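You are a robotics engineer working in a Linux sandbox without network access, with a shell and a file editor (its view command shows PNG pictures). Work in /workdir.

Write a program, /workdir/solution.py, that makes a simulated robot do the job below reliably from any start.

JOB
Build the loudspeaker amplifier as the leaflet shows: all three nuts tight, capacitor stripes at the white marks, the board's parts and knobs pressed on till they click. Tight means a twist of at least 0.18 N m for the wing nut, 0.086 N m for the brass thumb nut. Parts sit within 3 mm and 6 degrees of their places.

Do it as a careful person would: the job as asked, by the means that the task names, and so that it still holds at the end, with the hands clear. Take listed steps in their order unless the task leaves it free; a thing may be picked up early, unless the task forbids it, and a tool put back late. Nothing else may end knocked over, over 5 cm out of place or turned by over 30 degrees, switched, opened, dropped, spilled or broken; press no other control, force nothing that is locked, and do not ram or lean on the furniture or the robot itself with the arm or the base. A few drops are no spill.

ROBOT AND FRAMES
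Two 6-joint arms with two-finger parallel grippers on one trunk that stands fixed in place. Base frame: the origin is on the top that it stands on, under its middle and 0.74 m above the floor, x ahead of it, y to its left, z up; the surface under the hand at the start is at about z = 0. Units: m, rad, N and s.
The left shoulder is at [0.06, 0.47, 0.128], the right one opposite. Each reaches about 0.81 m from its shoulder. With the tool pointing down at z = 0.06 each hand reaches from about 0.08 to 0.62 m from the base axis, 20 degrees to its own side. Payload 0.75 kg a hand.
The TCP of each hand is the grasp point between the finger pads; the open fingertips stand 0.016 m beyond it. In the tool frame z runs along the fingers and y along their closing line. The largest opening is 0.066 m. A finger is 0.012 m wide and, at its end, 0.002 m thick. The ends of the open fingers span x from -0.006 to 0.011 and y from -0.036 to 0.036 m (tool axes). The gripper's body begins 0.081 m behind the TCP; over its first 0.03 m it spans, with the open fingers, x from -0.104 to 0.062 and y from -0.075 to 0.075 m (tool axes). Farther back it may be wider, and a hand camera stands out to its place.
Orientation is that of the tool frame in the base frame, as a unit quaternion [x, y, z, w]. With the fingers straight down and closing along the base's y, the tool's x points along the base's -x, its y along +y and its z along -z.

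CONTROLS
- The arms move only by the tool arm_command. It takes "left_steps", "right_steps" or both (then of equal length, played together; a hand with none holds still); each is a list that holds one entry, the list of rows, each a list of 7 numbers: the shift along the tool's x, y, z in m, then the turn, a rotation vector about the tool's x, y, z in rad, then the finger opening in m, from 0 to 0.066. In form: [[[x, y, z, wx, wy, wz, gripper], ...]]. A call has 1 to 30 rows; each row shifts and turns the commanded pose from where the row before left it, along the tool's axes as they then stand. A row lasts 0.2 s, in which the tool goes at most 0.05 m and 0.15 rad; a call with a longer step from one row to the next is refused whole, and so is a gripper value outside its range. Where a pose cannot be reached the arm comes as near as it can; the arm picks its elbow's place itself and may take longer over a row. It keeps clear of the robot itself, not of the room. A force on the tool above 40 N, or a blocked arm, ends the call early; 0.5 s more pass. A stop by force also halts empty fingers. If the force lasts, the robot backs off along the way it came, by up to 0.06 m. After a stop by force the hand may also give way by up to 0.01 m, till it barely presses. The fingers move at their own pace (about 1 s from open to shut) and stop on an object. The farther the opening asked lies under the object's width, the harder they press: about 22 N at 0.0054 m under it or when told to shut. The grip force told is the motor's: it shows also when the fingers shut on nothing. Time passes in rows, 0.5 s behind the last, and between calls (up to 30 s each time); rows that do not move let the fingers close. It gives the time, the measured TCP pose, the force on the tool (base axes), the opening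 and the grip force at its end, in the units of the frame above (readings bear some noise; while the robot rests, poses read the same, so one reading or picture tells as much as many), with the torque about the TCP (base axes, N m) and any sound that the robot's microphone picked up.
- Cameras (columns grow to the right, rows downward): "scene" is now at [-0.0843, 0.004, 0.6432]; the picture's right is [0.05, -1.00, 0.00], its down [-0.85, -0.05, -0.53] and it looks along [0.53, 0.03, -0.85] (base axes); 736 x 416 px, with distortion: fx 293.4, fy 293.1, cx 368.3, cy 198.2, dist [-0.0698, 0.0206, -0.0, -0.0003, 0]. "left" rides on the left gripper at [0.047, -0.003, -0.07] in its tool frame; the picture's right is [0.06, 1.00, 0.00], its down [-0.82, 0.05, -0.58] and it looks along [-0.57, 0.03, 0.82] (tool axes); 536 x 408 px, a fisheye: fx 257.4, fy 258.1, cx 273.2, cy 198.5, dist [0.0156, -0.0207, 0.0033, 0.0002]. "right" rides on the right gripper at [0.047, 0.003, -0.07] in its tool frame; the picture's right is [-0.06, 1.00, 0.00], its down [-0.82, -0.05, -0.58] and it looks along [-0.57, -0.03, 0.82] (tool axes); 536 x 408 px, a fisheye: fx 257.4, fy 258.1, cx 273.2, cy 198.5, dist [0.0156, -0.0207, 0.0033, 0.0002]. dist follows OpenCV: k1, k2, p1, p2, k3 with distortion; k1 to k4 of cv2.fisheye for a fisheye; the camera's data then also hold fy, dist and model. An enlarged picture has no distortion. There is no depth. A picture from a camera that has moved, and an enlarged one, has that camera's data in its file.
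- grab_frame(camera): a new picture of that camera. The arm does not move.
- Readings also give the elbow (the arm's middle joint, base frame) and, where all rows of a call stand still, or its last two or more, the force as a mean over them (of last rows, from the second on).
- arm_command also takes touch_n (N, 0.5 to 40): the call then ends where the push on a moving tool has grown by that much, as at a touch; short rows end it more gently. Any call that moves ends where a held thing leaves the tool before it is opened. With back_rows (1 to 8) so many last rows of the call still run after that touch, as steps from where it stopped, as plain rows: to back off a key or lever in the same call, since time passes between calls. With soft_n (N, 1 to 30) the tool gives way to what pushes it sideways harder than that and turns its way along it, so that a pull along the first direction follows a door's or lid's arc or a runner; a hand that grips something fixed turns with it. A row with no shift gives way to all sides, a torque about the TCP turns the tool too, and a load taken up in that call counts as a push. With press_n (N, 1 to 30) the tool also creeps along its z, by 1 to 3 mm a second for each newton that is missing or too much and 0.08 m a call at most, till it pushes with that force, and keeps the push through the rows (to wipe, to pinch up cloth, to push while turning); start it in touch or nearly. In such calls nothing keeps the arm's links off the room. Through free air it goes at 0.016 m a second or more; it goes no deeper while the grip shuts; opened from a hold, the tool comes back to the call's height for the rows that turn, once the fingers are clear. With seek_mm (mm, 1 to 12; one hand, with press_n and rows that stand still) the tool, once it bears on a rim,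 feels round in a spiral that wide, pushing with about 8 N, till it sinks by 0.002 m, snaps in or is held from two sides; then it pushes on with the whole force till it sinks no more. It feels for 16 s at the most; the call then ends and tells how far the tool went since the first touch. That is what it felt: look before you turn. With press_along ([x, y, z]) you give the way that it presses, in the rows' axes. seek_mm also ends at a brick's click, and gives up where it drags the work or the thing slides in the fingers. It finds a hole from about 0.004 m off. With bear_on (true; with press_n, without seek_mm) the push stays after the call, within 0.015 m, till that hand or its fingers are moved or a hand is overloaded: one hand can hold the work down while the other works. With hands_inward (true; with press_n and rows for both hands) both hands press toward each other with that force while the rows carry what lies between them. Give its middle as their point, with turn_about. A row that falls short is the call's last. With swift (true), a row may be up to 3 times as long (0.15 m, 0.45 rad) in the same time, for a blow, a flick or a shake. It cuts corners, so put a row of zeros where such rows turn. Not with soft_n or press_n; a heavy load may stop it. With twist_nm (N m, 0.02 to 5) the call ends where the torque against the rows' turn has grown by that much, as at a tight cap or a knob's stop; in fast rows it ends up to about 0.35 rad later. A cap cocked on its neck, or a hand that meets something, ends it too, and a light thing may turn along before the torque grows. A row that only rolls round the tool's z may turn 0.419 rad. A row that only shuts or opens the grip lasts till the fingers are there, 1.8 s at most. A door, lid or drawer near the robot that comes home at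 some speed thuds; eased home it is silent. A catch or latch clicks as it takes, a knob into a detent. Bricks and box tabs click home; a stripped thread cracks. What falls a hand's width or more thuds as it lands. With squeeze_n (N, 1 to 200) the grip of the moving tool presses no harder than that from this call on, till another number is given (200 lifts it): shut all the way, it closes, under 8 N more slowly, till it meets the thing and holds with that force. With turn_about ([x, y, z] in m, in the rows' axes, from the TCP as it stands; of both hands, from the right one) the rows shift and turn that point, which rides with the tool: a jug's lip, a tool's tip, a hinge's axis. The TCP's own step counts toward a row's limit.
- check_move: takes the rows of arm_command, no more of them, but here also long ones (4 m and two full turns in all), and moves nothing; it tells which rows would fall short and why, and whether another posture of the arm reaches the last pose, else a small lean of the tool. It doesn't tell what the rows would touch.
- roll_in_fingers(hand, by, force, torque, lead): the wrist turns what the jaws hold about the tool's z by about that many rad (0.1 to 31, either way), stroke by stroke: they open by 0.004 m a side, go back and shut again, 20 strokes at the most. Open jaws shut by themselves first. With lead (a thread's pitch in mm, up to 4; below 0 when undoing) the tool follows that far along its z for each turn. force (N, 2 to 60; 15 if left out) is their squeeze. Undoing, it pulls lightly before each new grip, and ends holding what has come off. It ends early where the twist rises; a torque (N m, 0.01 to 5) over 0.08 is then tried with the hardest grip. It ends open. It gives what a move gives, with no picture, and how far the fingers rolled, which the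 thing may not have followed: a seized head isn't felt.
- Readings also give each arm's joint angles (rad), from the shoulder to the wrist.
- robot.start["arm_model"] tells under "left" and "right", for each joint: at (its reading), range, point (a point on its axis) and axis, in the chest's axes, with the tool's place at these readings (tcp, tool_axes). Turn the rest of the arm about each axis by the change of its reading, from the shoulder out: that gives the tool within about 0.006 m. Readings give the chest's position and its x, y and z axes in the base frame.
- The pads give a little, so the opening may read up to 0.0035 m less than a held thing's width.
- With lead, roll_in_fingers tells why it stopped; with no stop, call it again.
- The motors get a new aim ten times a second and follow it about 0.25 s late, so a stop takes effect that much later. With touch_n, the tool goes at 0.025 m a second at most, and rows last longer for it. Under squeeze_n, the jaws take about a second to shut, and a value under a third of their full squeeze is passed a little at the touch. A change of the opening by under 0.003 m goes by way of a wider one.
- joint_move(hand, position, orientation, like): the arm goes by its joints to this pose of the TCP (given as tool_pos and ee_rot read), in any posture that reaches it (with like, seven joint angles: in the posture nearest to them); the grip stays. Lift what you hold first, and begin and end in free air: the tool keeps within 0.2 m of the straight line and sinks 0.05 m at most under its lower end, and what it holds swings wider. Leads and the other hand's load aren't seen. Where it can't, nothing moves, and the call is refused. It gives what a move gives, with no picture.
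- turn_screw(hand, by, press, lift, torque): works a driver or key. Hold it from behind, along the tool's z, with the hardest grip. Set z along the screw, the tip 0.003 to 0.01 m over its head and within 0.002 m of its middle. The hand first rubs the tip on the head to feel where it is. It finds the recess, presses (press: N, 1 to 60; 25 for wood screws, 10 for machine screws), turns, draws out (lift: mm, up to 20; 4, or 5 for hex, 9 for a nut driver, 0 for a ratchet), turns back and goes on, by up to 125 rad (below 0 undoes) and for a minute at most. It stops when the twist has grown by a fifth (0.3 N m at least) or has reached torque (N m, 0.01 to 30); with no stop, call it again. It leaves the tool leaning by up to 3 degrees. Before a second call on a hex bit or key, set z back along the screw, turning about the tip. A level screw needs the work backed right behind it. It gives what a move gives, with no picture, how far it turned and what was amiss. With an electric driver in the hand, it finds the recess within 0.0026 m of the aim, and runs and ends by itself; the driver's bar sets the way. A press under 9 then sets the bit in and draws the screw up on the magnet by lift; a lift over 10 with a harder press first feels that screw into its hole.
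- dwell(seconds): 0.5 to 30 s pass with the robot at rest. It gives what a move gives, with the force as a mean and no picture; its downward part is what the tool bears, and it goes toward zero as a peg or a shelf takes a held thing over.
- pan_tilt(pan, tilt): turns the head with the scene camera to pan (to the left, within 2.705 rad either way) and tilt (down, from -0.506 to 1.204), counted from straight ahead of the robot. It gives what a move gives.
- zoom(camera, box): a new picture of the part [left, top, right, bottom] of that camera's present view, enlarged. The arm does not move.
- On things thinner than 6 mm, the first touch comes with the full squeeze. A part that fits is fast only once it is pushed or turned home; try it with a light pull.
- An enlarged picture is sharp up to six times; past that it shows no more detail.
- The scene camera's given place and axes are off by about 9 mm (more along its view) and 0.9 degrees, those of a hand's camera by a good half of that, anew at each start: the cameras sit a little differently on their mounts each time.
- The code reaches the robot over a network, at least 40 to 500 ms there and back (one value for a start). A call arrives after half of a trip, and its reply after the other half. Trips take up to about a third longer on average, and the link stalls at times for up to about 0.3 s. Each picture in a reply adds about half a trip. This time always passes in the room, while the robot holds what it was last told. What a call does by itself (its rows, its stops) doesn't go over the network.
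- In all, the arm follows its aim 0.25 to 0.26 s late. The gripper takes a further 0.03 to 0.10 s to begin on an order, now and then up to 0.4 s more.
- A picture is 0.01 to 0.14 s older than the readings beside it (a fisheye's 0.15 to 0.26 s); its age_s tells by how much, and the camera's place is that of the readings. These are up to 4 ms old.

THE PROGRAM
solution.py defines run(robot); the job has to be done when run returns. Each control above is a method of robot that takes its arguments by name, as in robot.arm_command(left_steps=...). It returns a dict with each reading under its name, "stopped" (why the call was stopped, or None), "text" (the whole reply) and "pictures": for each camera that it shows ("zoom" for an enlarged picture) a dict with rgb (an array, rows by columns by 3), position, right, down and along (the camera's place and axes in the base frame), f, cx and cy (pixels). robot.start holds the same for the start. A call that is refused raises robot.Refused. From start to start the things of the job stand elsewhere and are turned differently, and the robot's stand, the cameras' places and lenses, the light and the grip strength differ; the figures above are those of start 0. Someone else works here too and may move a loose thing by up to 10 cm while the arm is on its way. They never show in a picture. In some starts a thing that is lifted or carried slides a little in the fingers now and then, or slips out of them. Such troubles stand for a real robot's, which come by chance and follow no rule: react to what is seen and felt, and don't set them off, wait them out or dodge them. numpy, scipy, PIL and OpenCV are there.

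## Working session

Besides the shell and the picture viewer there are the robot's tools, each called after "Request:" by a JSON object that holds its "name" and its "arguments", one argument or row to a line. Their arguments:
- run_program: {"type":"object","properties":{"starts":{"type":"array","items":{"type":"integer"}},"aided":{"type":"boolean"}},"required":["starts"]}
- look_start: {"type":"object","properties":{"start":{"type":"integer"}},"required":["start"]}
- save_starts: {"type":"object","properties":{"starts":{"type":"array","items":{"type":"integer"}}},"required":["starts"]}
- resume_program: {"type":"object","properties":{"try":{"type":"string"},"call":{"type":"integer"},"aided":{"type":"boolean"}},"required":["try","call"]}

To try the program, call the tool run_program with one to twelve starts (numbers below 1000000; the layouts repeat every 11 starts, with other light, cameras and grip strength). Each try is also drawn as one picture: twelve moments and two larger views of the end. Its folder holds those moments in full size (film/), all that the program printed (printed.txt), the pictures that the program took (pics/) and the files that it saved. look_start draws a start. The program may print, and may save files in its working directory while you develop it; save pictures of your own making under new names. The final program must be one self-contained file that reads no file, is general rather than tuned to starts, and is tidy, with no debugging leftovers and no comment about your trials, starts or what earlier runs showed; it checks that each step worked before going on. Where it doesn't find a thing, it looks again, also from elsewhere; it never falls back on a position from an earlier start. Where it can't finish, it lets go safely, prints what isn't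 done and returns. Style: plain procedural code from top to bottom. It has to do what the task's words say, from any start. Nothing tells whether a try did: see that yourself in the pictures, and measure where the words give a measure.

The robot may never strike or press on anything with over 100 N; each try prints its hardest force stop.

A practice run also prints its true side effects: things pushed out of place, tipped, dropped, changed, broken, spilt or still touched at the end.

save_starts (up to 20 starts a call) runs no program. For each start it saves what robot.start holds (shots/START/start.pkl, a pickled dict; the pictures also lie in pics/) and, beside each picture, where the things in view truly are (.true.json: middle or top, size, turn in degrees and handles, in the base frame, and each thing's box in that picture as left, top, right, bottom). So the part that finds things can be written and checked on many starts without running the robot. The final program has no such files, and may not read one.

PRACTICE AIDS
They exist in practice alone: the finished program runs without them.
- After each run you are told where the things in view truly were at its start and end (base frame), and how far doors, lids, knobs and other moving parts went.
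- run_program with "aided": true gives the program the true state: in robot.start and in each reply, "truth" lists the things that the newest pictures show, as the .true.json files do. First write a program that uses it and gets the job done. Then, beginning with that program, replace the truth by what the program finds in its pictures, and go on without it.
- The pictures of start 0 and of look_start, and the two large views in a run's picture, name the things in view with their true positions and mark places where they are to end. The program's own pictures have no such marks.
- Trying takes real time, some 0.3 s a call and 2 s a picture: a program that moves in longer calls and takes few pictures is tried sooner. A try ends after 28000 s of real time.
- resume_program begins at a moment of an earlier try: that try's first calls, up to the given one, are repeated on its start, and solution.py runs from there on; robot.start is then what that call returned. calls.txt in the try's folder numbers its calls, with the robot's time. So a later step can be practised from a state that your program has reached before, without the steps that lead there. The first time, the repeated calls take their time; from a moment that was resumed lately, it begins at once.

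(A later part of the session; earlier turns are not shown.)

```bash
cd /workdir; cat src/a_geometry.py src/b_shapes.py src/c_parts.py
```

```text
"""Builds the loudspeaker amplifier from the loose parts on the bench.

Poses are 4x4 matrices in the base frame, in metres. Part drawings are in millimetres.
"""
import cv2
import numpy as np
from numpy.linalg import inv, norm
from scipy.optimize import least_squares
from scipy.spatial.transform import Rotation

MM = 0.001
UP = np.array([0.0, 0.0, 1.0])


# ---------------------------------------------------------------- geometry

def rotation(vector):
    return cv2.Rodrigues(np.asarray(vector, float))[0]


def rotation_vector(pose):
    return cv2.Rodrigues(np.ascontiguousarray(pose[:3, :3]))[0].ravel()


def frame(turn=None, place=(0, 0, 0)):
    pose = np.eye(4)
    if turn is not None:
        pose[:3, :3] = turn[:3, :3]
    pose[:3, 3] = place
    return pose


def shift(x=0.0, y=0.0, z=0.0):
    return frame(None, (x, y, z))


def about_x(angle):
    c, s = np.cos(angle), np.sin(angle)
    return np.array([[1, 0, 0, 0], [0, c, -s, 0], [0, s, c, 0], [0, 0, 0, 1.0]])


def about_y(angle):
    c, s = np.cos(angle), np.sin(angle)
    return np.array([[c, 0, s, 0], [0, 1, 0, 0], [-s, 0, c, 0], [0, 0, 0, 1.0]])


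def about_z(angle):
    c, s = np.cos(angle), np.sin(angle)
    return np.array([[c, -s, 0, 0], [s, c, 0, 0], [0, 0, 1, 0], [0, 0, 0, 1.0]])


def moved(pose, points):
    return np.asarray(points, float) @ pose[:3, :3].T + pose[:3, 3]


def nudged(pose, twist):
    """The pose shifted by twist[:3] and turned about its own origin by twist[3:] (base axes)."""
    return frame(rotation(twist[3:]) @ pose[:3, :3], pose[:3, 3] + twist[:3])


def twist_between(start, end):
    return np.r_[end[:3, 3] - start[:3, 3], rotation_vector(end[:3, :3] @ start[:3, :3].T)]


def unit(vectors):
    return vectors / (norm(vectors, axis=-1, keepdims=True) + 1e-12)


def heading(pose):
    return np.arctan2(pose[1, 0], pose[0, 0])


def angle_between(a, b):
    return np.arccos(np.clip(unit(a) @ unit(b), -1, 1))


def wrapped(angle):
    return (angle + np.pi) % (2 * np.pi) - np.pi


# ---------------------------------------------------------------- drawings of the things

# Hue (degrees), saturation and brightness ranges of each paint in a white-balanced picture.
PAINTS = {
    'any': (0, 360, 0.0, 1.0, 0.0, 2.0),
    'side': (0, 360, 0.0, 1.0, 0.0, 2.0),
    'black': (0, 360, 0.0, 0.6, 0.0, 0.27),
    'white': (0, 360, 0.0, 0.25, 0.42, 2.0),
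    'grey': (0, 360, 0.0, 0.2, 0.33, 2.0),
    'metal': (0, 360, 0.0, 0.26, 0.22, 2.0),
    'shade': (0, 360, 0.0, 1.0, 0.0, 0.5),
    'red': (354, 373, 0.6, 1.0, 0.2, 2.0),
    'orange': (21, 33, 0.68, 1.0, 0.3, 2.0),
    'copper': (16, 26, 0.6, 1.0, 0.2, 2.0),
    'brass': (34, 48, 0.62, 1.0, 0.2, 2.0),
    'yellow': (47, 64, 0.55, 1.0, 0.25, 2.0),
    'green': (118, 150, 0.3, 1.0, 0.12, 2.0),
    'teal': (152, 185, 0.3, 1.0, 0.12, 2.0),
    'blue': (218, 260, 0.25, 1.0, 0.15, 2.0),
    'mat': (200, 213, 0.3, 0.55, 0.15, 2.0),
    'wood': (27, 40, 0.28, 0.52, 0.2, 2.0),
}
PAINT = {name: index for index, name in enumerate(PAINTS)}
PAINT_RANGES = np.array(list(PAINTS.values()), np.float32)
BLOCK_FACES = ((0, 3, 1), (4, 5, 7), (0, 1, 4), (1, 2, 5), (2, 3, 6), (3, 0, 7))
BLOCK_EDGES = ((4, 5), (5, 6), (6, 7), (7, 4), (0, 1), (1, 2), (2, 3), (3, 0), (0, 4), (1, 5), (2, 6), (3, 7))


def block(paint, bottom, top, radius=0.0):
    """A convex solid between two quadrilaterals; with a radius, the upright cylinder inside it."""
    return PAINT[paint], np.array([*bottom, *top], float) * MM, radius * MM


def box(paint, x, y, length, width, low, high, radius=0.0):
    corners = [(x + a * length / 2, y + b * width / 2) for a, b in ((-1, -1), (1, -1), (1, 1), (-1, 1))]
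    return block(paint, [(*c, low) for c in corners], [(*c, high) for c in corners], radius)


def rod(paint, x, y, diameter, low, high):
    return box(paint, x, y, diameter, diameter, low, high, diameter / 2)


def edge_points(corners, radius, pitch):
    """Points along a solid's edges: place, direction, rank along the edge, side (for a cylinder's flanks)."""
    flat = norm(corners[4] - corners[0]) < 0.25 * MM
    lines = [(corners[a], corners[b], 0) for a, b in BLOCK_EDGES[:4 if flat else 12]]
    runs = []
    if radius:
        low, high = corners[:4].mean(0), corners[4:].mean(0)
        lines = [] if flat else [(low, high, -1), (low, high, 1)]
        count = max(12, int(2 * np.pi * radius / pitch + 0.37))
        angle = np.arange(count) * 2 * np.pi / count
        out = np.c_[np.cos(angle), np.sin(angle), 0 * angle]
        for middle in [high] if flat else [high, low]:
            runs.append(np.c_[middle + radius * out, np.cross(UP, out), np.arange(count), 0 * angle])
    for start, end, side in lines:
        count = int(norm(end - start) / pitch + 0.37)
        rank = np.arange(count)
        runs.append(np.c_[start + np.outer((rank + 0.5) / max(count, 1), end - start),
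                          np.tile(unit(end - start), (count, 1)), rank - count // 2, np.full(count, side)])
    return np.vstack(runs)


def shape_of(solids, pitch=0.5, edges_above=-999.0):
    """Packs solids into arrays for ray casting and, given a pitch, for drawing their edges (above a height)."""
    corners = np.array([solid[1] for solid in solids])
    middle = corners.mean(1)
    faces = corners[:, np.array(BLOCK_FACES)]
    normal = unit(np.cross(faces[:, :, 1] - faces[:, :, 0], faces[:, :, 2] - faces[:, :, 0]))
    normal *= np.sign(((faces[:, :, 0] - middle[:, None]) * normal).sum(2))[..., None]
    low, high = corners.min((0, 1)), corners.max((0, 1))
    shape = dict(paint=np.array([solid[0] for solid in solids]), radius=np.array([solid[2] for solid in solids]),
                 middle=middle, extent=norm(corners - middle[:, None], axis=2).max(1), normal=normal,
                 offset=(faces[:, :, 0] * normal).sum(2), corners=corners, low=low, high=high, centre=(low + high) / 2, size=norm(high - low) / 2)
    if pitch:
        runs = [edge_points(solid[1], solid[2], pitch * MM) for solid in solids]
        runs = [run[run[:, 2] > edges_above * MM] for run in runs]
        points = np.vstack(runs)
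        shape.update(point=points[:, :3], direction=points[:, 3:6], rank=points[:, 6].astype(int), side=points[:, 7],
                     pitch=pitch * MM, owner=np.repeat(np.arange(len(solids)), [len(run) for run in runs]))
    return shape

def polar(radius, degrees, z):
    return radius * np.cos(np.radians(degrees)), radius * np.sin(np.radians(degrees)), z


def rounded(paint, diameter, low, high, bevel):
    return [rod(paint, 0, 0, diameter, low + bevel, high - bevel), rod(paint, 0, 0, diameter - 2 * bevel, low, high)]


def ringed_hole(x, y, ring, hole):
    return [rod('grey', x, y, ring, 0, 0.04), rod('shade', x, y, hole, 0, 0.06)]


def capacitor_solids():
    solids = rounded('blue', 22, 0, 30, 1) + [rod('grey', 0, 0, 16.3, 30, 30.05)]
    for a, b in ((155, 180), (180, 205)):
        solids.append(block('white', [polar(8.2, a, 3.5), polar(11.25, a, 3.5), polar(11.25, b, 3.5), polar(8.2, b, 3.5)],
                            [polar(8.2, a, 30.3), polar(11.25, a, 29.7), polar(11.25, b, 29.7), polar(8.2, b, 30.3)]))
    return solids + [rod('metal', x, y, 1.5, -5.7, 0) for x, y in CAPACITOR_PINS]


def wing_nut_solids():
    solids = [rod('side', 0, 0, 13, 0, 7.9), rod('grey', 0, 0, 12.6, 7.9, 8), rod('shade', 0, 0, 6.6, 8, 8.05)]
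    for sign in (-1, 1):
        for corners in (((5.3, 2), (11.3, 4), (16, 13), (5.3, 8)), ((5.3, 8), (16, 13), (13, 17), (8.8, 15.2))):
            solids.append(block('side', *([(sign * x, y, z) for x, z in corners] for y in (-1.4, 1.4))))
    return solids


def board_solids():
    solids = [box('green', 0, 0, 150, 110, -2, 0), box('orange', -2, 2, 15.5, 21.7, 0, 20),
              box('black', *CARD_SEAT[:2], 41.5, 8.8, 0, 8.7), box('black', *FUSE_SEAT[:2], 23.6, 8.8, 0, 8.7)]
    for x, y in STUDS:
        solids += ringed_hole(x, y, 10, 4.8)
    for sign in (-1, 1):
        solids += ringed_hole(SINK_SEAT[0] + sign * 12.7, SINK_SEAT[1], 5.3, 3.1)
    for x, y, _ in CAPACITOR_SEATS:
        solids += [rod('white', x, y, 26.8, 0, 0.01), rod('green', x, y, 25.1, 0, 0.02),
                   box('white', x - 10.4, y, 4.2, 14, 0, 0.03)]
        for dx, dy in CAPACITOR_PINS:
            solids += ringed_hole(x + dx, y + dy, 4.5, 2.3)
    for x, y, _ in KNOB_SEATS:
        solids += [box('teal', x, y, 12.7, 11.6, 0, 8), rod('metal', x, y, 5.8, 8, 18)]
    return solids


def chassis_solids():
    solids = [box('side', 0, 0, 270, 135.8, PLATE - 2, PLATE - 0.05), box('grey', 0, 0, 270, 135.8, PLATE - 0.05, PLATE),
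              rod('metal', *BOLT, 5.4, PLATE, 54.5)]
    solids += [box('black', 0, sign * 69, 270, 2.2, 2, 15.5) for sign in (-1, 1)]
    return solids + [rod('metal', BOARD_MIDDLE + x, y, 3.6, PLATE, 30.2 if x * y > 0 else 27) for x, y in STUDS]


def tray_solids(length, width, height):
    return [box('side', 0, 0, length, width, 0, height - 0.05), box('wood', 0, 0, length, width, height - 0.05, height)]


def finger_solids(opening):
    solids = []
    for sign in (-1, 1):
        tip, root, wide, base = ([(x, sign * (opening / MM / 2 + y), z) for x, y in ((x0, y0), (x1, y0), (x1, y1), (x0, y1))]
                                 for x0, x1, y0, y1, z in ((-1.9, 8.05, -0.07, 1.36, 16), (-18.7, 17, 4.6, 22, -30),
                                                           (-18.7, 17, 4.6, 60, -30), (-33, 19, 8.6, 60, -70)))
        solids += [block('black', root, tip), block('black', base, wide)]
    return solids


# Places on the chassis and on the board; a seat is where the underside of a part's body ends up.
PLATE = 8.0
BOLT = (-90, 0)
BOARD_MIDDLE = 50
STUDS = ((-66, -46), (66, 46), (-66, 46), (66, -46))
CAPACITOR_PINS = ((5, 0), (-5, 3.3), (-5, -3.3))
CAPACITOR_SEATS = ((-44, 30, 0), (-44, 1, 0))
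FUSE_SEAT, CARD_SEAT, SINK_SEAT = (-32, -34, 9), (44, 6, 9), (12, 42, 0)
KNOB_SEATS = ((-1, -38, 10), (24, -38, 10), (49, -38, 10))
TRAY_HOLES = {'capacitor': ((90, 52), (90, 0)), 'sink': ((90, -52),), 'card': ((45, 39),), 'fuse': ((45, -39),)}

SOLIDS = {
    'mat': [box('mat', 0, 0, 315, 725.5, -0.1, 0)],
    'chassis': chassis_solids(),
    'small tray': tray_solids(226, 164, 14) + [rod('shade', 90, y, 15.6, 14, 14.05) for y in (0, 52)]
    + [box('shade', 90, -52, 4, 29.2, 14, 14.05), box('shade', 45, -39, 2.3, 16.4, 14, 14.05)]
    + [rod('wood', -90, y, 3, 14, 19) for y in (-58.5, -19.5, 19.5, 58.5)],
    'large tray': tray_solids(270, 180, 8) + [box('wood', -72, y, 90, 8, 8, 18) for y in (-46, 46)]
    + [rod('wood', 98, y, size, 8, top) for y in (-48, 48) for size, top in ((26, 20), (5, 28))],
    'board': board_solids(),
    'pad': [rod('black', 0, 0, 56, 0.5, 2.7), rod('side', 0, 0, 8, 2.7, 2.75)],
    'disc': [rod('side', 0, 0, 44, 0, 2.9), rod('grey', 0, 0, 43.6, 2.9, 3), rod('side', 0, 0, 8, 3, 3.05)],
    'transformer': [rod('copper', 0, 0, size, 21, top) for size, top in ((58.3, 21.6), (57.8, 24.5), (56.6, 27), (55, 28.8), (53, 29.8))]
    + [rod('side', 0, 0, size, low, 9.6) for size, low in ((57.8, 5.5), (56.6, 3), (53, 0))]
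    + [rod('yellow', 0, 0, 58.5, 9.6, 21.5), rod('black', 0, 0, 27.2, 29.8, 29.9), rod('shade', 0, 0, 7.4, 29.9, 30)],
    'wing nut': wing_nut_solids(),
    'spacer': rounded('white', 12, 0, 12, 0.6) + [rod('side', 0, 0, 5, z, z + dz) for z, dz in ((12, 0.05), (0, -0.05))],
    'thumb nut': rounded('brass', 16, 4, 13, 0.4) + [rod('brass', 0, 0, 10, 0, 4)]
    + [rod('shade', 0, 0, 5.6, z, z + dz) for z, dz in ((13, 0.05), (0, -0.05))],
    'capacitor': capacitor_solids(),
    'fuse': [box('orange', 0, 0, 18.8, 4.7, 0, 12)] + [box('metal', x, 0, 5, 0.8, -6, 0) for x in (-4.75, 4.75)],
    'card': [box('red', 0, 0, 38, 1.5, 0, 28), box('shade', 0, 0, 20.2, 5.6, 9.5, 21.2), box('brass', 0, 0, 30, 1.5, -6, 0)],
    'sink': [box('black', 0, 0, 36, 4, 0, 30)] + [box('black', x, 0, 1.4, 14, 0, 30) for x in np.linspace(-17.3, 17.3, 8)]
    + [rod('metal', x, 0, 2.4, -5.5, 0) for x in (-12.7, 12.7)],
}
SOLIDS.update({f'{paint} knob': [rod(paint, 0, 0, 17.7, 0, 15.25), rod(paint, 0, 0, 16.2, 15.25, 16),
                                 rod('grey', 0, 0, 11.9, 16, 16.05), rod('shade', 0, 0, 6.6, 0, -0.05)]
               for paint in ('red', 'black')})
SOLIDS['stocked tray'] = SOLIDS['large tray'] + [rod('black', 98, 48, 56, 20, 23), rod('grey', 98, -48, 44, 20, 23)]
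ROOM_BY_THE_MAT = [box('side', 0, 620, 1600, 200, 0, 900), box('side', -70, -428, 26, 26, 0, 8), box('side', -70, -589, 142, 300, 0, 11),
                   box('side', -70, -593, 130, 300, 0, 39), box('side', -70, -615, 125, 260, 0, 80)]
ROBOT_STAND = [rod('side', 0, 0, 104, 0, 25), rod('side', 0, 0, 72, 0, 700)] + [rod('side', 50, y, 240, 0, 80) for y in (-470, 470)]
FIXTURES = ('mat', 'chassis', 'small tray', 'large tray')
SHAPES = {kind: shape_of(solids, 1.5 if kind in FIXTURES + ('stocked tray',) else 0.7 if kind == 'board' else 0.35)
          for kind, solids in SOLIDS.items()}

# The loose things in the order of search: how many, the paint that gives them away, and in how many
# ways they fit their seat (0: turned any way).
PARTS = {
    'board': (1, 'green', 1), 'transformer': (1, 'copper', 0), 'capacitor': (2, 'blue', 1), 'card': (1, 'red', 2),
    'fuse': (1, 'orange', 2), 'thumb nut': (2, 'brass', 0), 'red knob': (1, 'red', 0), 'pad': (1, 'black', 0),
    'sink': (1, 'black', 2), 'black knob': (2, 'black', 0), 'disc': (1, 'grey', 0), 'spacer': (4, 'white', 0),
    'wing nut': (1, 'grey', 2),
}
```

```bash
cd /workdir; cat src/d_vision.py
```

```text
# ---------------------------------------------------------------- matching drawings to pictures

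def pixels(picture, points):
    seen = moved(inv(picture['pose']), points)
    return picture['f'] * seen[..., :2] / np.maximum(seen[..., 2:], 1e-3) + picture['centre']


def rays_through(picture, spots):
    flat = (np.asarray(spots, float) - picture['centre']) / picture['f']
    return np.concatenate([flat, np.ones_like(flat[..., :1])], -1) @ picture['pose'][:3, :3].T


def on_level(picture, spots, height):
    """Where the lines of sight through these pixels meet a level plane."""
    rays, eye = rays_through(picture, spots), picture['pose'][:3, 3]
    return eye + rays * (height - eye[2]) / np.minimum(rays[..., 2:], -1e-3)


def cast(shape, pose, eye, rays):
    """Distance to the first solid along each unit ray (inf for none), and that solid's paint."""
    eye, rays = moved(inv(pose), eye), rays @ pose[:3, :3]
    towards = shape['middle'] - eye
    ray, solid = np.nonzero((towards ** 2).sum(1) - (rays @ towards.T) ** 2 < shape['extent'] ** 2)
    slope = np.einsum('kpc,kc->kp', shape['normal'][solid], rays[ray]) + 1e-12
    crossing = (shape['offset'] - shape['normal'] @ eye)[solid] / slope
    radius = np.where(shape['radius'] > 0, shape['radius'], 10.0)[solid]
    a = (rays[ray, :2] ** 2).sum(1) + 1e-12
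    b = (rays[ray, :2] * towards[solid, :2]).sum(1)
    square = b * b - a * ((towards[solid, :2] ** 2).sum(1) - radius ** 2)
    root = np.sqrt(np.maximum(square, 0))
    near = np.maximum(np.where(slope < 0, crossing, -np.inf).max(1), (b - root) / a)
    far = np.minimum(np.where(slope > 0, crossing, np.inf).min(1), (b + root) / a)
    hits = np.nonzero((square > 0) & (near < far) & (near > 0))[0]
    hits = hits[np.argsort(-near[hits])]
    distance, paint = np.full(len(rays), np.inf), np.zeros(len(rays), int)
    distance[ray[hits]], paint[ray[hits]] = near[hits], shape['paint'][solid[hits]]
    return distance, paint


def cast_all(things, eye, rays):
    """As cast, for several (shape, pose) pairs; also tells which of them is hit (-1 for none)."""
    distance, paint, which = np.full(len(rays), np.inf), np.zeros(len(rays), int), np.full(len(rays), -1)
    for index, (shape, pose) in enumerate(things):
        reach, colour = cast(shape, pose, eye, rays)
        nearer = reach < distance
        distance[nearer], paint[nearer], which[nearer] = reach[nearer], colour[nearer], index
    return distance, paint, which


def outline(picture, shape, pose, others=(), step=5.0):
    """The thing's edges as this picture should show them, with the paints on their two sides."""
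    eye = picture['pose'][:3, 3]
    local_eye = moved(inv(pose), eye)
    pixel = max(norm(local_eye - shape['centre']), 0.05) / picture['f']
    use = np.nonzero(shape['rank'] % max(1, int(step * pixel / shape['pitch'] + 0.5)) == 0)[0]
    local, side = shape['point'][use], shape['side'][use, None]
    away = (local_eye - local) * [1, 1, 0]
    share = np.minimum(shape['radius'][shape['owner'][use], None] * abs(side) / norm(away, axis=1)[:, None], 1)
    local = local + share ** 2 * away + side * share * np.sqrt(1 - share ** 2) * np.cross(UP, away)
    point = moved(pose, local)
    spot = pixels(picture, point)
    height, width = picture['rgb'].shape[:2]
    keep = (spot > 3).all(1) & (spot < [width - 4, height - 4]).all(1) & ((point - eye) @ picture['pose'][:3, 2] > 0.02)
    use, local, point, spot = use[keep], local[keep], point[keep], spot[keep]
    things = [(shape, pose), *others]
    along = pixels(picture, point + 0.1 * MM * shape['direction'][use] @ pose[:3, :3].T) - spot
    keep = cast_all(things, eye, unit(point - eye))[0] > norm(point - eye, axis=1) - 0.3 * MM
    keep &= norm(along, axis=1) > 0.2 * 0.1 * MM * picture['f'] / norm(point - eye, axis=1)
    local, point, spot, normal = local[keep], point[keep], spot[keep], unit(along[keep])[:, ::-1] * [1, -1]
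    rays = unit(rays_through(picture, np.vstack([spot - 1.2 * normal, spot + 1.2 * normal])))
    distance, paint, which = (value.reshape(2, -1) for value in cast_all(things, eye, rays))
    flip = distance[1] < distance[0]
    normal[flip] *= -1
    paint[:, flip], which[:, flip] = paint[::-1, flip], which[::-1, flip]
    keep = (which[0] == 0) & (paint[0] != paint[1])
    return dict(local=local[keep], spot=spot[keep], normal=normal[keep], inner=paint[0, keep], outer=paint[1, keep])


def faces(picture, shape, pose, others=()):
    """Pixels spread over the thing with the paints to expect there, and the share of it that is in view."""
    eye = picture['pose'][:3, 3]
    corners = pixels(picture, moved(pose, np.where(np.indices((2, 2, 2)).reshape(3, -1).T, shape['low'], shape['high'])))
    spot = np.stack(np.meshgrid(*np.linspace(corners.min(0), corners.max(0), 17).T), -1).reshape(-1, 2)
    rays = unit(rays_through(picture, spot))
    distance, paint = cast(shape, pose, eye, rays)
    seen = (distance < cast_all(others, eye, rays)[0]) & (spot > 1).all(1) & (spot < np.array(picture['rgb'].shape[1::-1]) - 2).all(1)
    return spot[seen], paint[seen], seen.sum() / max(np.isfinite(distance).sum(), 1)


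def to_hsv(picture, rgb):
    return cv2.cvtColor(rgb.astype(np.float32) * picture['gain'], cv2.COLOR_RGB2HSV)


def likeness(hsv, paint):
    """How well colours fit a paint, from 0 to 1."""
    hue0, hue1, sat0, sat1, val0, val1 = np.moveaxis(PAINT_RANGES[paint], -1, 0)
    hue = np.abs((hsv[..., 0] - (hue0 + hue1) / 2 + 180) % 360 - 180) - (hue1 - hue0) / 2
    sat = np.maximum(sat0 - hsv[..., 1], hsv[..., 1] - sat1)
    val = np.maximum(val0 - hsv[..., 2], hsv[..., 2] - val1)
    return np.clip(1 - np.maximum(np.maximum(hue / 8, sat / 0.12), val / 0.12), 0, 1)


def match_edges(picture, edges, span):
    """Looks up to span pixels to both sides of each edge point: offset of the best edge, and its merit."""
    steps = np.arange(-span - 3, span + 4, dtype=np.float32)
    across = edges['spot'][:, None] + edges['normal'][:, None] * steps[:, None]
    along = edges['normal'][:, None, ::-1] * [1, -1]
    profile = sum(cv2.remap(picture['rgb'], (across + k * along).astype(np.float32), None, cv2.INTER_LINEAR,
                            borderMode=cv2.BORDER_REPLICATE).astype(np.float32) for k in (-1.2, 0, 1.2)) / 3
    light = profile ** 1.5
    change = norm(light[:, 2:] - light[:, :-2], axis=2)
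    contrast = norm(profile[:, 4:-2] - profile[:, 2:-4], axis=2) / (20 + 0.25 * profile[:, 3:-3].max(2))
    hsv = to_hsv(picture, profile)
    inner, outer = (likeness(hsv, edges[side][:, None]) for side in ('inner', 'outer'))
    before, after = np.maximum(inner[:, :-6], inner[:, 1:-5]), np.minimum(inner[:, 6:], inner[:, 5:-1])
    beyond = np.where(edges['outer'][:, None] == PAINT['any'], 1 - after, np.maximum(outer[:, 6:], outer[:, 5:-1]))
    left, middle, right = change[:, 1:-3], change[:, 2:-2], change[:, 3:-1]
    merit = contrast ** 2 / (contrast ** 2 + 0.3 ** 2) * (0.2 + 0.8 * before) * (0.4 + 0.6 * beyond)
    merit *= (middle >= left) & (middle > right)
    best = (merit * (1 - 0.5 * (steps[3:-3] / span) ** 2) * (1 + 0.1 * np.minimum(contrast, 2))).argmax(1)
    pick = np.arange(len(best)), best
    fine = 0.5 * (right - left)[pick] / np.maximum((2 * middle - left - right)[pick], 1e-6)
    return best - span + np.clip(fine, -0.5, 0.5), merit[pick]


def spread(shifts, turns, axes=np.eye(3)):
    """The weight of a belief about a pose, from its spreads (mm and degrees) along three axes."""
    weight = np.zeros((6, 6))
    weight[:3, :3] = axes[:3, :3] / (np.ones(3) * shifts * MM) ** 2 @ axes[:3, :3].T
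    weight[3:, 3:] = axes[:3, :3] / np.radians(np.ones(3) * turns) ** 2 @ axes[:3, :3].T
    return weight


def edge_slopes(picture, point, normal, origin):
    """How each edge point moves across its edge (pixels) when the thing is nudged."""
    seen = moved(inv(picture['pose']), point)
    slope = np.c_[normal, -(normal * seen[:, :2]).sum(1) / seen[:, 2]] * picture['f'] / seen[:, 2:]
    slope = slope @ picture['pose'][:3, :3].T
    return np.c_[slope, np.cross(point - origin, slope)]


def fit(picture, shape, pose, belief, others=(), spans=(8, 5, 3, 2), expected=None, step=5.0):
    """Moves the drawing onto the picture's edges. The belief ties it to the expected pose.

    Gives the pose, a score from 0 to 1, how much is in view (edge points, share) and what that tells (a weight).
    """
    expected = pose if expected is None else expected
    found = dict(pose=pose, score=0.0, count=0, share=0.0, weight=np.zeros((6, 6)))
    for span in spans:
        edges = outline(picture, shape, pose, others, step)
        if len(edges['spot']) < 8:
            return found
        offset, merit = match_edges(picture, edges, span)
        goal = edges['spot'] + offset[:, None] * edges['normal']
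        for scale in (span, span / 2, span / 3, span / 4):
            point = moved(pose, edges['local'])
            miss = ((goal - pixels(picture, point)) * edges['normal']).sum(1)
            slopes = edge_slopes(picture, point, edges['normal'], pose[:3, 3])
            trust = merit / (1 + (miss / scale) ** 2) ** 2 / 1.5
            weight = slopes.T * trust @ slopes
            pull = slopes.T @ (trust * miss) + belief @ twist_between(pose, expected)
            pose = nudged(pose, np.linalg.solve(weight + belief, pull))
        found.update(pose=pose, score=float(np.mean(merit / (1 + (miss / 1.2) ** 4))), count=len(miss), weight=weight)
    spot, paint, found['share'] = faces(picture, shape, pose, others)
    if len(spot):
        columns, rows = np.round(spot).astype(int).T
        found['score'] *= float(likeness(to_hsv(picture, picture['rgb'][None, rows, columns])[0], paint).mean())
    return found


def facing(picture, point, radius, pixel):
    """The picture around a point, as a camera turned towards it would show it at this size of pixel."""
    eye = picture['pose'][:3, 3]
    along = unit(point - eye)
    right = unit(np.cross(picture['pose'][:3, 1], along))
    half = int(radius / pixel) + 4
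    view = dict(pose=frame(np.c_[right, np.cross(along, right), along], eye), f=norm(point - eye) / pixel,
                centre=np.array([half, half], float), gain=picture['gain'])
    finer = int(np.clip(picture['f'] / view['f'] + 0.5, 1, 4))
    axis = (np.arange((2 * half + 1) * finer) + 0.5) / finer - 0.5
    source = pixels(picture, eye + rays_through(view, np.stack(np.meshgrid(axis, axis), -1))).astype(np.float32)
    rgb = cv2.remap(picture['rgb'], source, None, cv2.INTER_LINEAR, borderMode=cv2.BORDER_REPLICATE)
    view['rgb'] = cv2.resize(rgb, (2 * half + 1, 2 * half + 1), interpolation=cv2.INTER_AREA)
    return view


def search(picture, shape, poses, reach, others=(), detail=22):
    """Slides the drawing, in each of these poses, up to reach over the picture. Gives the poses, best first."""
    pixel = shape['size'] / detail
    view = facing(picture, moved(poses[0], shape['centre']), reach + 1.3 * shape['size'], pixel)
    smooth = cv2.GaussianBlur(view['rgb'].astype(np.float32), (0, 0), 0.7)
    scale = 4 * (20 + 0.25 * smooth.max(2))
    dx, dy = cv2.Sobel(smooth, -1, 1, 0), cv2.Sobel(smooth, -1, 0, 1)
    strength = [norm(dx * np.cos(a) + dy * np.sin(a), axis=2) / scale for a in np.arange(8) * np.pi / 8]
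    strength = [np.maximum(strength[k] - 0.7 * strength[(k + 4) % 8], 0) for k in range(8)]
    hsv = to_hsv(view, view['rgb'])
    maps = np.array([cv2.blur(s / (s + 0.25), (2, 2), anchor=(0, 0)) for s in strength] +
                    [likeness(hsv, paint) for paint in range(len(PAINTS))], np.float32)
    side, limit = maps.shape[1], int(reach / pixel)
    slides = np.stack(np.meshgrid(*[np.arange(-limit, limit + 1)] * 2), -1).reshape(-1, 2)
    slides = slides[norm(slides, axis=1) <= limit + 0.5]
    results = []
    for pose in poses:
        edges = outline(view, shape, pose, others, 2.5)
        if len(edges['spot']) < 8:
            continue
        way = np.round(np.arctan2(edges['normal'][:, 1], edges['normal'][:, 0]) * 8 / np.pi).astype(int) % 8
        free = edges['outer'] == PAINT['any']
        inside, paint, _ = faces(view, shape, pose, others)
        layer = np.r_[way, 8 + edges['inner'], 8 + np.where(free, edges['inner'], edges['outer']), 8 + paint]
        spot = np.vstack([edges['spot'], edges['spot'] + 0.5 - 1.6 * edges['normal'],
                          edges['spot'] + 0.5 + 1.6 * edges['normal'], inside + 0.5]).astype(int).clip(limit, side - 1 - limit)
        weight = np.r_[np.r_[np.full(len(way), 0.45), np.full(len(way), 0.25), np.where(free, -0.2, 0.2)] / (len(way) + 4),
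                       np.full(len(paint), 0.5) / (len(paint) + 2)].astype(np.float32)
        index = ((layer * side + spot[:, 1]) * side + spot[:, 0]).astype(np.int32)
        score = maps.ravel()[(slides @ [1, side]).astype(np.int32)[:, None] + index] @ weight + 0.2 * free.mean()
        middle = moved(pose, shape['centre'])
        place = on_level(view, pixels(view, middle) + slides[score.argmax()], middle[2])
        results.append((score.max(), shift(*(place - middle)) @ pose))
    return [pose for _, pose in sorted(results, key=lambda result: -result[0])]



def likeliest(picture, shape, poses, others):
    """Of poses in which a thing fills the same room, the one whose paints fit the picture best."""
    view = facing(picture, moved(poses[0], shape['centre']), 1.2 * shape['size'], shape['size'] / 36)
    eye, hsv = view['pose'][:3, 3], to_hsv(view, view['rgb']).reshape(-1, 3)
    rays = unit(rays_through(view, np.argwhere(np.ones(view['rgb'].shape[:2]))[:, ::-1]))
    hidden = cast_all(others, eye, rays)[0]
    scores = []
    for pose in poses:
        distance, paint = cast(shape, pose, eye, rays)
        seen = distance < hidden
        scores.append((likeness(hsv[seen], paint[seen]) - 0.4).sum())
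    return poses[int(np.argmax(scores))]
```

```bash
cd /workdir; cat src/e_survey.py
```

```text
# ---------------------------------------------------------------- what is where

# WORLD holds what is known of the room: the pose of each fixture and the list of loose things.
WORLD = dict(things=[], obstacles=[])
GOOD_SCORE = 0.33


def fixtures():
    return [(SHAPES[kind], WORLD[kind]) for kind in FIXTURES if kind in WORLD]


def things_in_place(but=None):
    return [(SHAPES[thing['kind']], thing['pose']) for thing in WORLD['things']
            if thing is not but and thing['pose'] is not None]


def near(things, point, radius):
    return [(shape, pose) for shape, pose in things if norm(moved(pose, shape['centre']) - point) < radius + shape['size']]


def level_at(point):
    """The height of the surface that a small thing would rest on here."""
    level = 0.0
    decks = [(WORLD[kind], size, height) for kind, size, height in
             (('small tray', (113, 82), 14), ('large tray', (135, 90), 8), ('chassis', (135, 70), PLATE))]
    decks += [(WORLD['large tray'] @ shift(0.098, y), (13, 13), 20) for y in (-0.048, 0.048)]
    decks += [(thing['pose'], (75, 55), 0) for thing in WORLD['things'] if thing['kind'] == 'board' and thing['done']]
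    for pose, size, height in decks:
        if (abs(moved(inv(pose), point)[:2]) < np.array(size) * MM).all():
            level = max(level, pose[2, 3] + height * MM)
    return level


def tray_seats(kind):
    return [WORLD['small tray'] @ shift(x * MM, y * MM, 14 * MM) @ about_z(np.pi / 2) for x, y in TRAY_HOLES.get(kind, ())]


def turns(kind, count):
    ways = PARTS[kind][2]
    return [about_z(angle) for angle in np.arange(count // ways if ways else 1) * 2 * np.pi / count]


def rest_poses(kind, level):
    """The ways a thing can rest on a surface, each with its middle above the origin."""
    shape = SHAPES[kind]
    ways = []
    if kind not in ('card', 'fuse', 'sink'):
        ways += [(turn, -shape['low'][2]) for turn in turns(kind, 36 if kind == 'board' else 24)]
    if kind in ('thumb nut', 'red knob', 'black knob'):
        ways.append((about_x(np.pi), shape['high'][2]))
    if kind not in ('board', 'pad', 'disc', 'transformer'):
        ways += [(about_z(angle) @ about_x(np.pi / 2), shape['high'][1])
                 for angle in np.arange(12 if kind == 'spacer' else 24) * np.pi / 12]
    return [frame(turn, (*-moved(turn, shape['centre'])[:2], level + height)) for turn, height in ways]


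def best_fit(picture, kind, poses, reach, belief, others, tries=3):
    """Searches for a thing in these poses and fits the likeliest ones."""
    shape = SHAPES[kind]
    best = dict(pose=poses[0], score=0.0, count=0, share=0.0, weight=np.zeros((6, 6)))
    for pose in search(picture, shape, poses, reach, others, 45 if shape['size'] > 0.06 else 22)[:tries]:
        middle = moved(pose, shape['centre'])
        rough = facing(picture, middle, 1.5 * shape['size'], shape['size'] / (110 if shape['size'] > 0.06 else 40))
        found = fit(rough, shape, pose, belief, others, (7, 5, 3), step=3)
        found = fit(picture, shape, found['pose'], belief, others, (5, 3, 2), pose)
        if found['score'] > best['score']:
            best = found
    if kind in ('capacitor', 'sink') and best['score'] > 0.1:
        ends = [np.eye(4)] + [shift(z=0.03) @ about_y(np.pi)] * int(best['pose'][2, 2] < 0.5)
        rolls = turns(kind, 36 if kind == 'capacitor' else 2)
        pose = likeliest(picture, shape, [best['pose'] @ end @ roll for end in ends for roll in rolls], others)
        best = fit(picture, shape, pose, belief, others, (3, 2))
    return best


def examine(picture, kind, spot, others):
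    """Tries a thing of this kind at a spot of a scene picture, on each surface that it could stand on."""
    shape = SHAPES[kind]
    belief = spread((10, 10, 8), (7, 7, 15)) if kind == 'board' else spread((10, 10, 0.7), (3, 3, 15))
    rise = shape['centre'][2] - shape['low'][2]
    around = [on_level(picture, spot, height + rise) + (dx, dy, 0) for height in (0, 0.02)
              for dx, dy in ((0, 0), (0.008, 0), (-0.008, 0), (0, 0.008), (0, -0.008))]
    best = dict(score=0.0)
    for level in [0.014] if kind == 'board' else sorted({level_at(point) for point in around}):
        point = on_level(picture, spot, level + rise)
        poses = [shift(*point[:2]) @ pose for pose in rest_poses(kind, level)]
        poses += [seat @ turn for seat in tray_seats(kind) if norm(seat[:2, 3] - point[:2]) < 0.02 and level > 0.01
                  for turn in turns(kind, 24 if kind == 'capacitor' else 2)]
        found = best_fit(picture, kind, poses, 0.006 + 0.3 * shape['size'], belief, near(others, point, 0.06),
                         6 if kind == 'wing nut' else 3)
        if kind != 'board' and abs(level_at(moved(found['pose'], shape['centre'])) - level) > MM:
            found['score'] *= 0.8
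        found['score'] *= min(1.0, found['share'] / 0.6) ** 2
        if found['score'] > best['score']:
            best = found
    return best


def shrunk(picture, factor):
    return dict(picture, rgb=cv2.resize(picture['rgb'], None, fx=1 / factor, fy=1 / factor, interpolation=cv2.INTER_AREA),
                f=picture['f'] / factor, centre=(picture['centre'] + 0.5) / factor - 0.5)


def in_work_area(points):
    x, y = points[..., 0], points[..., 1]
    inside = (x > -0.07) & (x < 0.68) & (y > WORLD['kit edge'] - 0.02) & (y < WORLD['wall'] - 0.01)
    for foot, right, left in WORLD['leaflets']:
        inside &= (x < foot) | (y < right) | (y > left)
    for cx, cy, radius in ((0, 0, 0.055), (0.05, 0.47, 0.105), (0.05, -0.47, 0.105)):
        inside &= np.hypot(x - cx, y - cy) > radius
    return inside


def paint_spots(picture, kind, known):
    """Middles of the patches of a thing's paint in a scene picture that no known thing accounts for."""
    small = shrunk(picture, 2)
    mask = likeness(to_hsv(small, small['rgb']), PAINT[PARTS[kind][1]]) > 0.75
    spots = np.c_[columns, rows]
    keep = in_work_area(on_level(small, spots, 0.008))
    eye = small['pose'][:3, 3]
    keep[keep] = np.isinf(cast_all([(grown(shape), pose) for shape, pose in known], eye,
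                                   unit(rays_through(small, spots[keep])))[0])
    mask[rows[~keep], columns[~keep]] = False
    mask = cv2.morphologyEx(mask.astype(np.uint8), cv2.MORPH_OPEN, np.ones((2, 2)))
    count, _, stats, middles = cv2.connectedComponentsWithStats(cv2.morphologyEx(mask, cv2.MORPH_CLOSE, np.ones((7, 7))))
    spots = []
    for index in range(1, count):
        size = SHAPES[kind]['size'] * small['f'] / norm(on_level(small, middles[index], 0) - eye)
        if (0.02 if kind == 'wing nut' else 0.2) < stats[index, cv2.CC_STAT_AREA] / size ** 2 < 6:
            spots.append(middles[index] * 2 + 0.5)
    return spots


def grown(shape, margin=1.5 * MM):
    """The shape made a little larger all round, for ray casting."""
    return dict(shape, offset=shape['offset'] + margin, extent=shape['extent'] + 2 * margin,
                radius=np.where(shape['radius'] > 0, shape['radius'] + margin, 0))


def find_kind(picture, kind):
    """All the unknown things of one kind that a scene picture shows, the surest first."""
    known = things_in_place()
    masked = known + [(SHAPES['chassis'], WORLD['chassis'])] * (PARTS[kind][1] in ('grey', 'white'))
    found = [examine(picture, kind, spot, known + fixtures()[1:]) for spot in paint_spots(picture, kind, masked)]
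    sure = []
    for candidate in sorted(found, key=lambda one: -one['score']):
        if candidate['score'] > GOOD_SCORE and all(norm(candidate['pose'][:3, 3] - one['pose'][:3, 3]) > 0.012 for one in sure):
            sure.append(candidate)
    note('find', kind, [round(float(one['score']), 2) for one in found])  # DBG
    return sure


def top_view(picture):
    """The bench seen straight from above: its colours and the place of each cell."""
    x, y = np.meshgrid(np.arange(0.0, 0.7, 0.003), np.arange(-0.5, 0.66, 0.003), indexing='ij')
    points = np.stack([x, y, 0 * x], -1)
    small = shrunk(picture, 4)
    return cv2.remap(small['rgb'], pixels(small, points).astype(np.float32), None, cv2.INTER_LINEAR), points


def patches(mask, least):
    """The connected patches of a mask with at least so many cells, the largest first."""
    count, labels, stats, _ = cv2.connectedComponentsWithStats(
        cv2.morphologyEx(mask.astype(np.uint8), cv2.MORPH_OPEN, np.ones((3, 3))))
    return [labels == 1 + index for index in np.argsort(-stats[1:, cv2.CC_STAT_AREA]) if stats[1 + index, cv2.CC_STAT_AREA] >= least]


def white_balance(colours, brightness=0.55):
    """Gains that make the chassis plate, of which these are colours, a middle grey."""
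    return (brightness / np.maximum(np.median(colours, 0), 1)).astype(np.float32)


def find_fixtures(picture):
    """Finds the mat, the chassis and the trays, and corrects the picture's colours and its camera's pose by them."""
    top, points = top_view(picture)
    hsv = to_hsv(picture, top)
    blue = patches((abs(hsv[..., 0] - 207) < 14) & (hsv[..., 1] > 0.32) & (points[..., 1] > -0.34), 150)
    if not blue:
        return False
    cells = points[np.any(blue, 0)]
    low, high = cells.min(0), cells.max(0)
    over_mat = ((points[..., 1] > low[1]) & (points[..., 1] < high[1]) & (points[..., 0] < high[0] + 0.012)
                & (points[..., 0] > 0.08))
    grey = patches(over_mat & (hsv[..., 1] < 0.26) & (hsv[..., 2] > 0.2) & (abs(hsv[..., 0] - 35) > 25) | over_mat & (hsv[..., 1] < 0.13), 1500)
    if not grey:
        return False
    picture['gain'] = white_balance(top[grey[0]])
    hsv = to_hsv(picture, top)
    (x, y), sides, angle = cv2.minAreaRect(points[grey[0]][:, :2].astype(np.float32))
    lengthwise = np.radians(angle if sides[0] > sides[1] else angle + 90)
    loose = spread(15, 1.2)
    found = {'mat': best_fit(picture, 'mat', [shift(*(low + high) / 2) @ about_z(a) for a in (-0.03, 0, 0.03)], 0.08, loose, [], 1)}
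    level_camera(picture, found)
    flat = spread((15, 15, 1), (0.3, 0.3, 3))
    found['chassis'] = best_fit(picture, 'chassis', [shift(x, y) @ about_z(lengthwise + a) for a in (0, np.pi)], 0.03, flat, [])
    middle = found['mat']['pose'][:3, 3]
    for kind, offset, reach in (('small tray', (-0.03, -0.25, 0), 0.07), ('large tray', (-0.03, 0.24, 0), 0.1)):
        poses = [shift(*middle + offset) @ about_z(a) for a in np.radians(np.arange(-42, 43, 3))]
        found[kind] = best_fit(picture, 'stocked tray' if kind == 'large tray' else kind, poses, reach, flat,
                               [(SHAPES['mat'], found['mat']['pose'])])
    for _ in range(2):
        for kind in FIXTURES:
            others = [(SHAPES[other], found[other]['pose']) for other in FIXTURES if other != kind]
            found[kind] = fit(picture, SHAPES[kind], found[kind]['pose'], spread(3, 0.5), others, (4, 3, 2))
        level_camera(picture, found)
    note('fixtures', {kind: round(found[kind]['score'], 2) for kind in FIXTURES})  # DBG
    if min(one['score'] for one in found.values()) < 0.18 or found['chassis']['score'] < 0.35:
        return False
    WORLD.update({kind: found[kind]['pose'] for kind in FIXTURES})
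    WORLD['bench'] = shape_of([(paint, moved(WORLD[kind], corners), radius) for kind in FIXTURES
                               for paint, corners, radius in SOLIDS[kind]], 1.5)
    find_surroundings(picture)
    return True


def level_camera(picture, found):
    """Moves the camera so that the fixtures lie flat on the bench, and settles their poses."""
    total, pull, levers = np.diag(np.diag(spread(20, 2))[2:5]), np.zeros(3), {}
    for kind, one in found.items():
        x, y, z = one['pose'][:3, 3]
        levers[kind] = np.array([z, -one['pose'][1, 2], one['pose'][0, 2]]), np.array([[1, y, -x], [0, 1, 0], [0, 0, 1]])
        weight = inv(inv(one['weight'] + spread(50, 10))[2:5, 2:5] + inv(spread(0.7, 0.05))[2:5, 2:5])
        total += levers[kind][1].T @ weight @ levers[kind][1]
        pull -= levers[kind][1].T @ weight @ levers[kind][0]
    lift, roll, pitch = np.linalg.solve(total, pull)
    correction = frame(rotation([roll, pitch, 0]), (0, 0, lift))
    picture['pose'] = correction @ picture['pose']
    for kind, one in found.items():
        weight = one['weight'] + spread(50, 10)
        off = levers[kind][0] + levers[kind][1] @ [lift, roll, pitch]
        dx, dy, turn = np.linalg.solve(weight[np.ix_([0, 1, 5], [0, 1, 5])], weight[[0, 1, 5], 2:5] @ off)
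        pose = correction @ one['pose']
        one['pose'] = shift(pose[0, 3] + dx, pose[1, 3] + dy) @ about_z(heading(pose) + turn)


def find_surroundings(picture):
    """Finds what the arms have to keep clear of: the wall, the other kit on its red mat, the leaflets."""
    top, points = top_view(picture)
    x, y = points[:, 0, 0], points[0, :, 1]
    far, middle = WORLD['mat'][0, 3] + 0.1575, WORLD['mat'][1, 3]
    WORLD['wall'], WORLD['kit edge'] = middle + 0.52, middle - 0.405
    paper = to_hsv(picture, top)[..., 1] < 0.16
    strip = paper[(x > far + 0.045) & (x < far + 0.065)].mean(0) * (y > WORLD['kit edge']) * (y < WORLD['wall'] - 0.03)
    centre = y[np.convolve(strip, np.ones(int(0.436 / (y[1] - y[0]))), 'same').argmax()]
    foot = x[((paper[:, abs(y - centre) < 0.2].mean(1) > 0.5) & (x > far) | (x > far + 0.04)).argmax()]
    WORLD['leaflets'] = [(foot, centre - 0.218, centre + 0.218), (far + 0.003, middle - 0.88, middle - 0.448)]
    solids = [(paint, moved(WORLD['mat'], corners), radius) for paint, corners, radius in ROOM_BY_THE_MAT] + ROBOT_STAND
    for foot, right, left in np.array(WORLD['leaflets']) / MM:
        solids.append(block('side', *([(x, y, z) for x, y in ((front, right), (950, right), (950, left), (front, left))]
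                                      for front, z in ((foot, 0), (foot + 148, 265)))))
    WORLD['obstacles'] = solids
```

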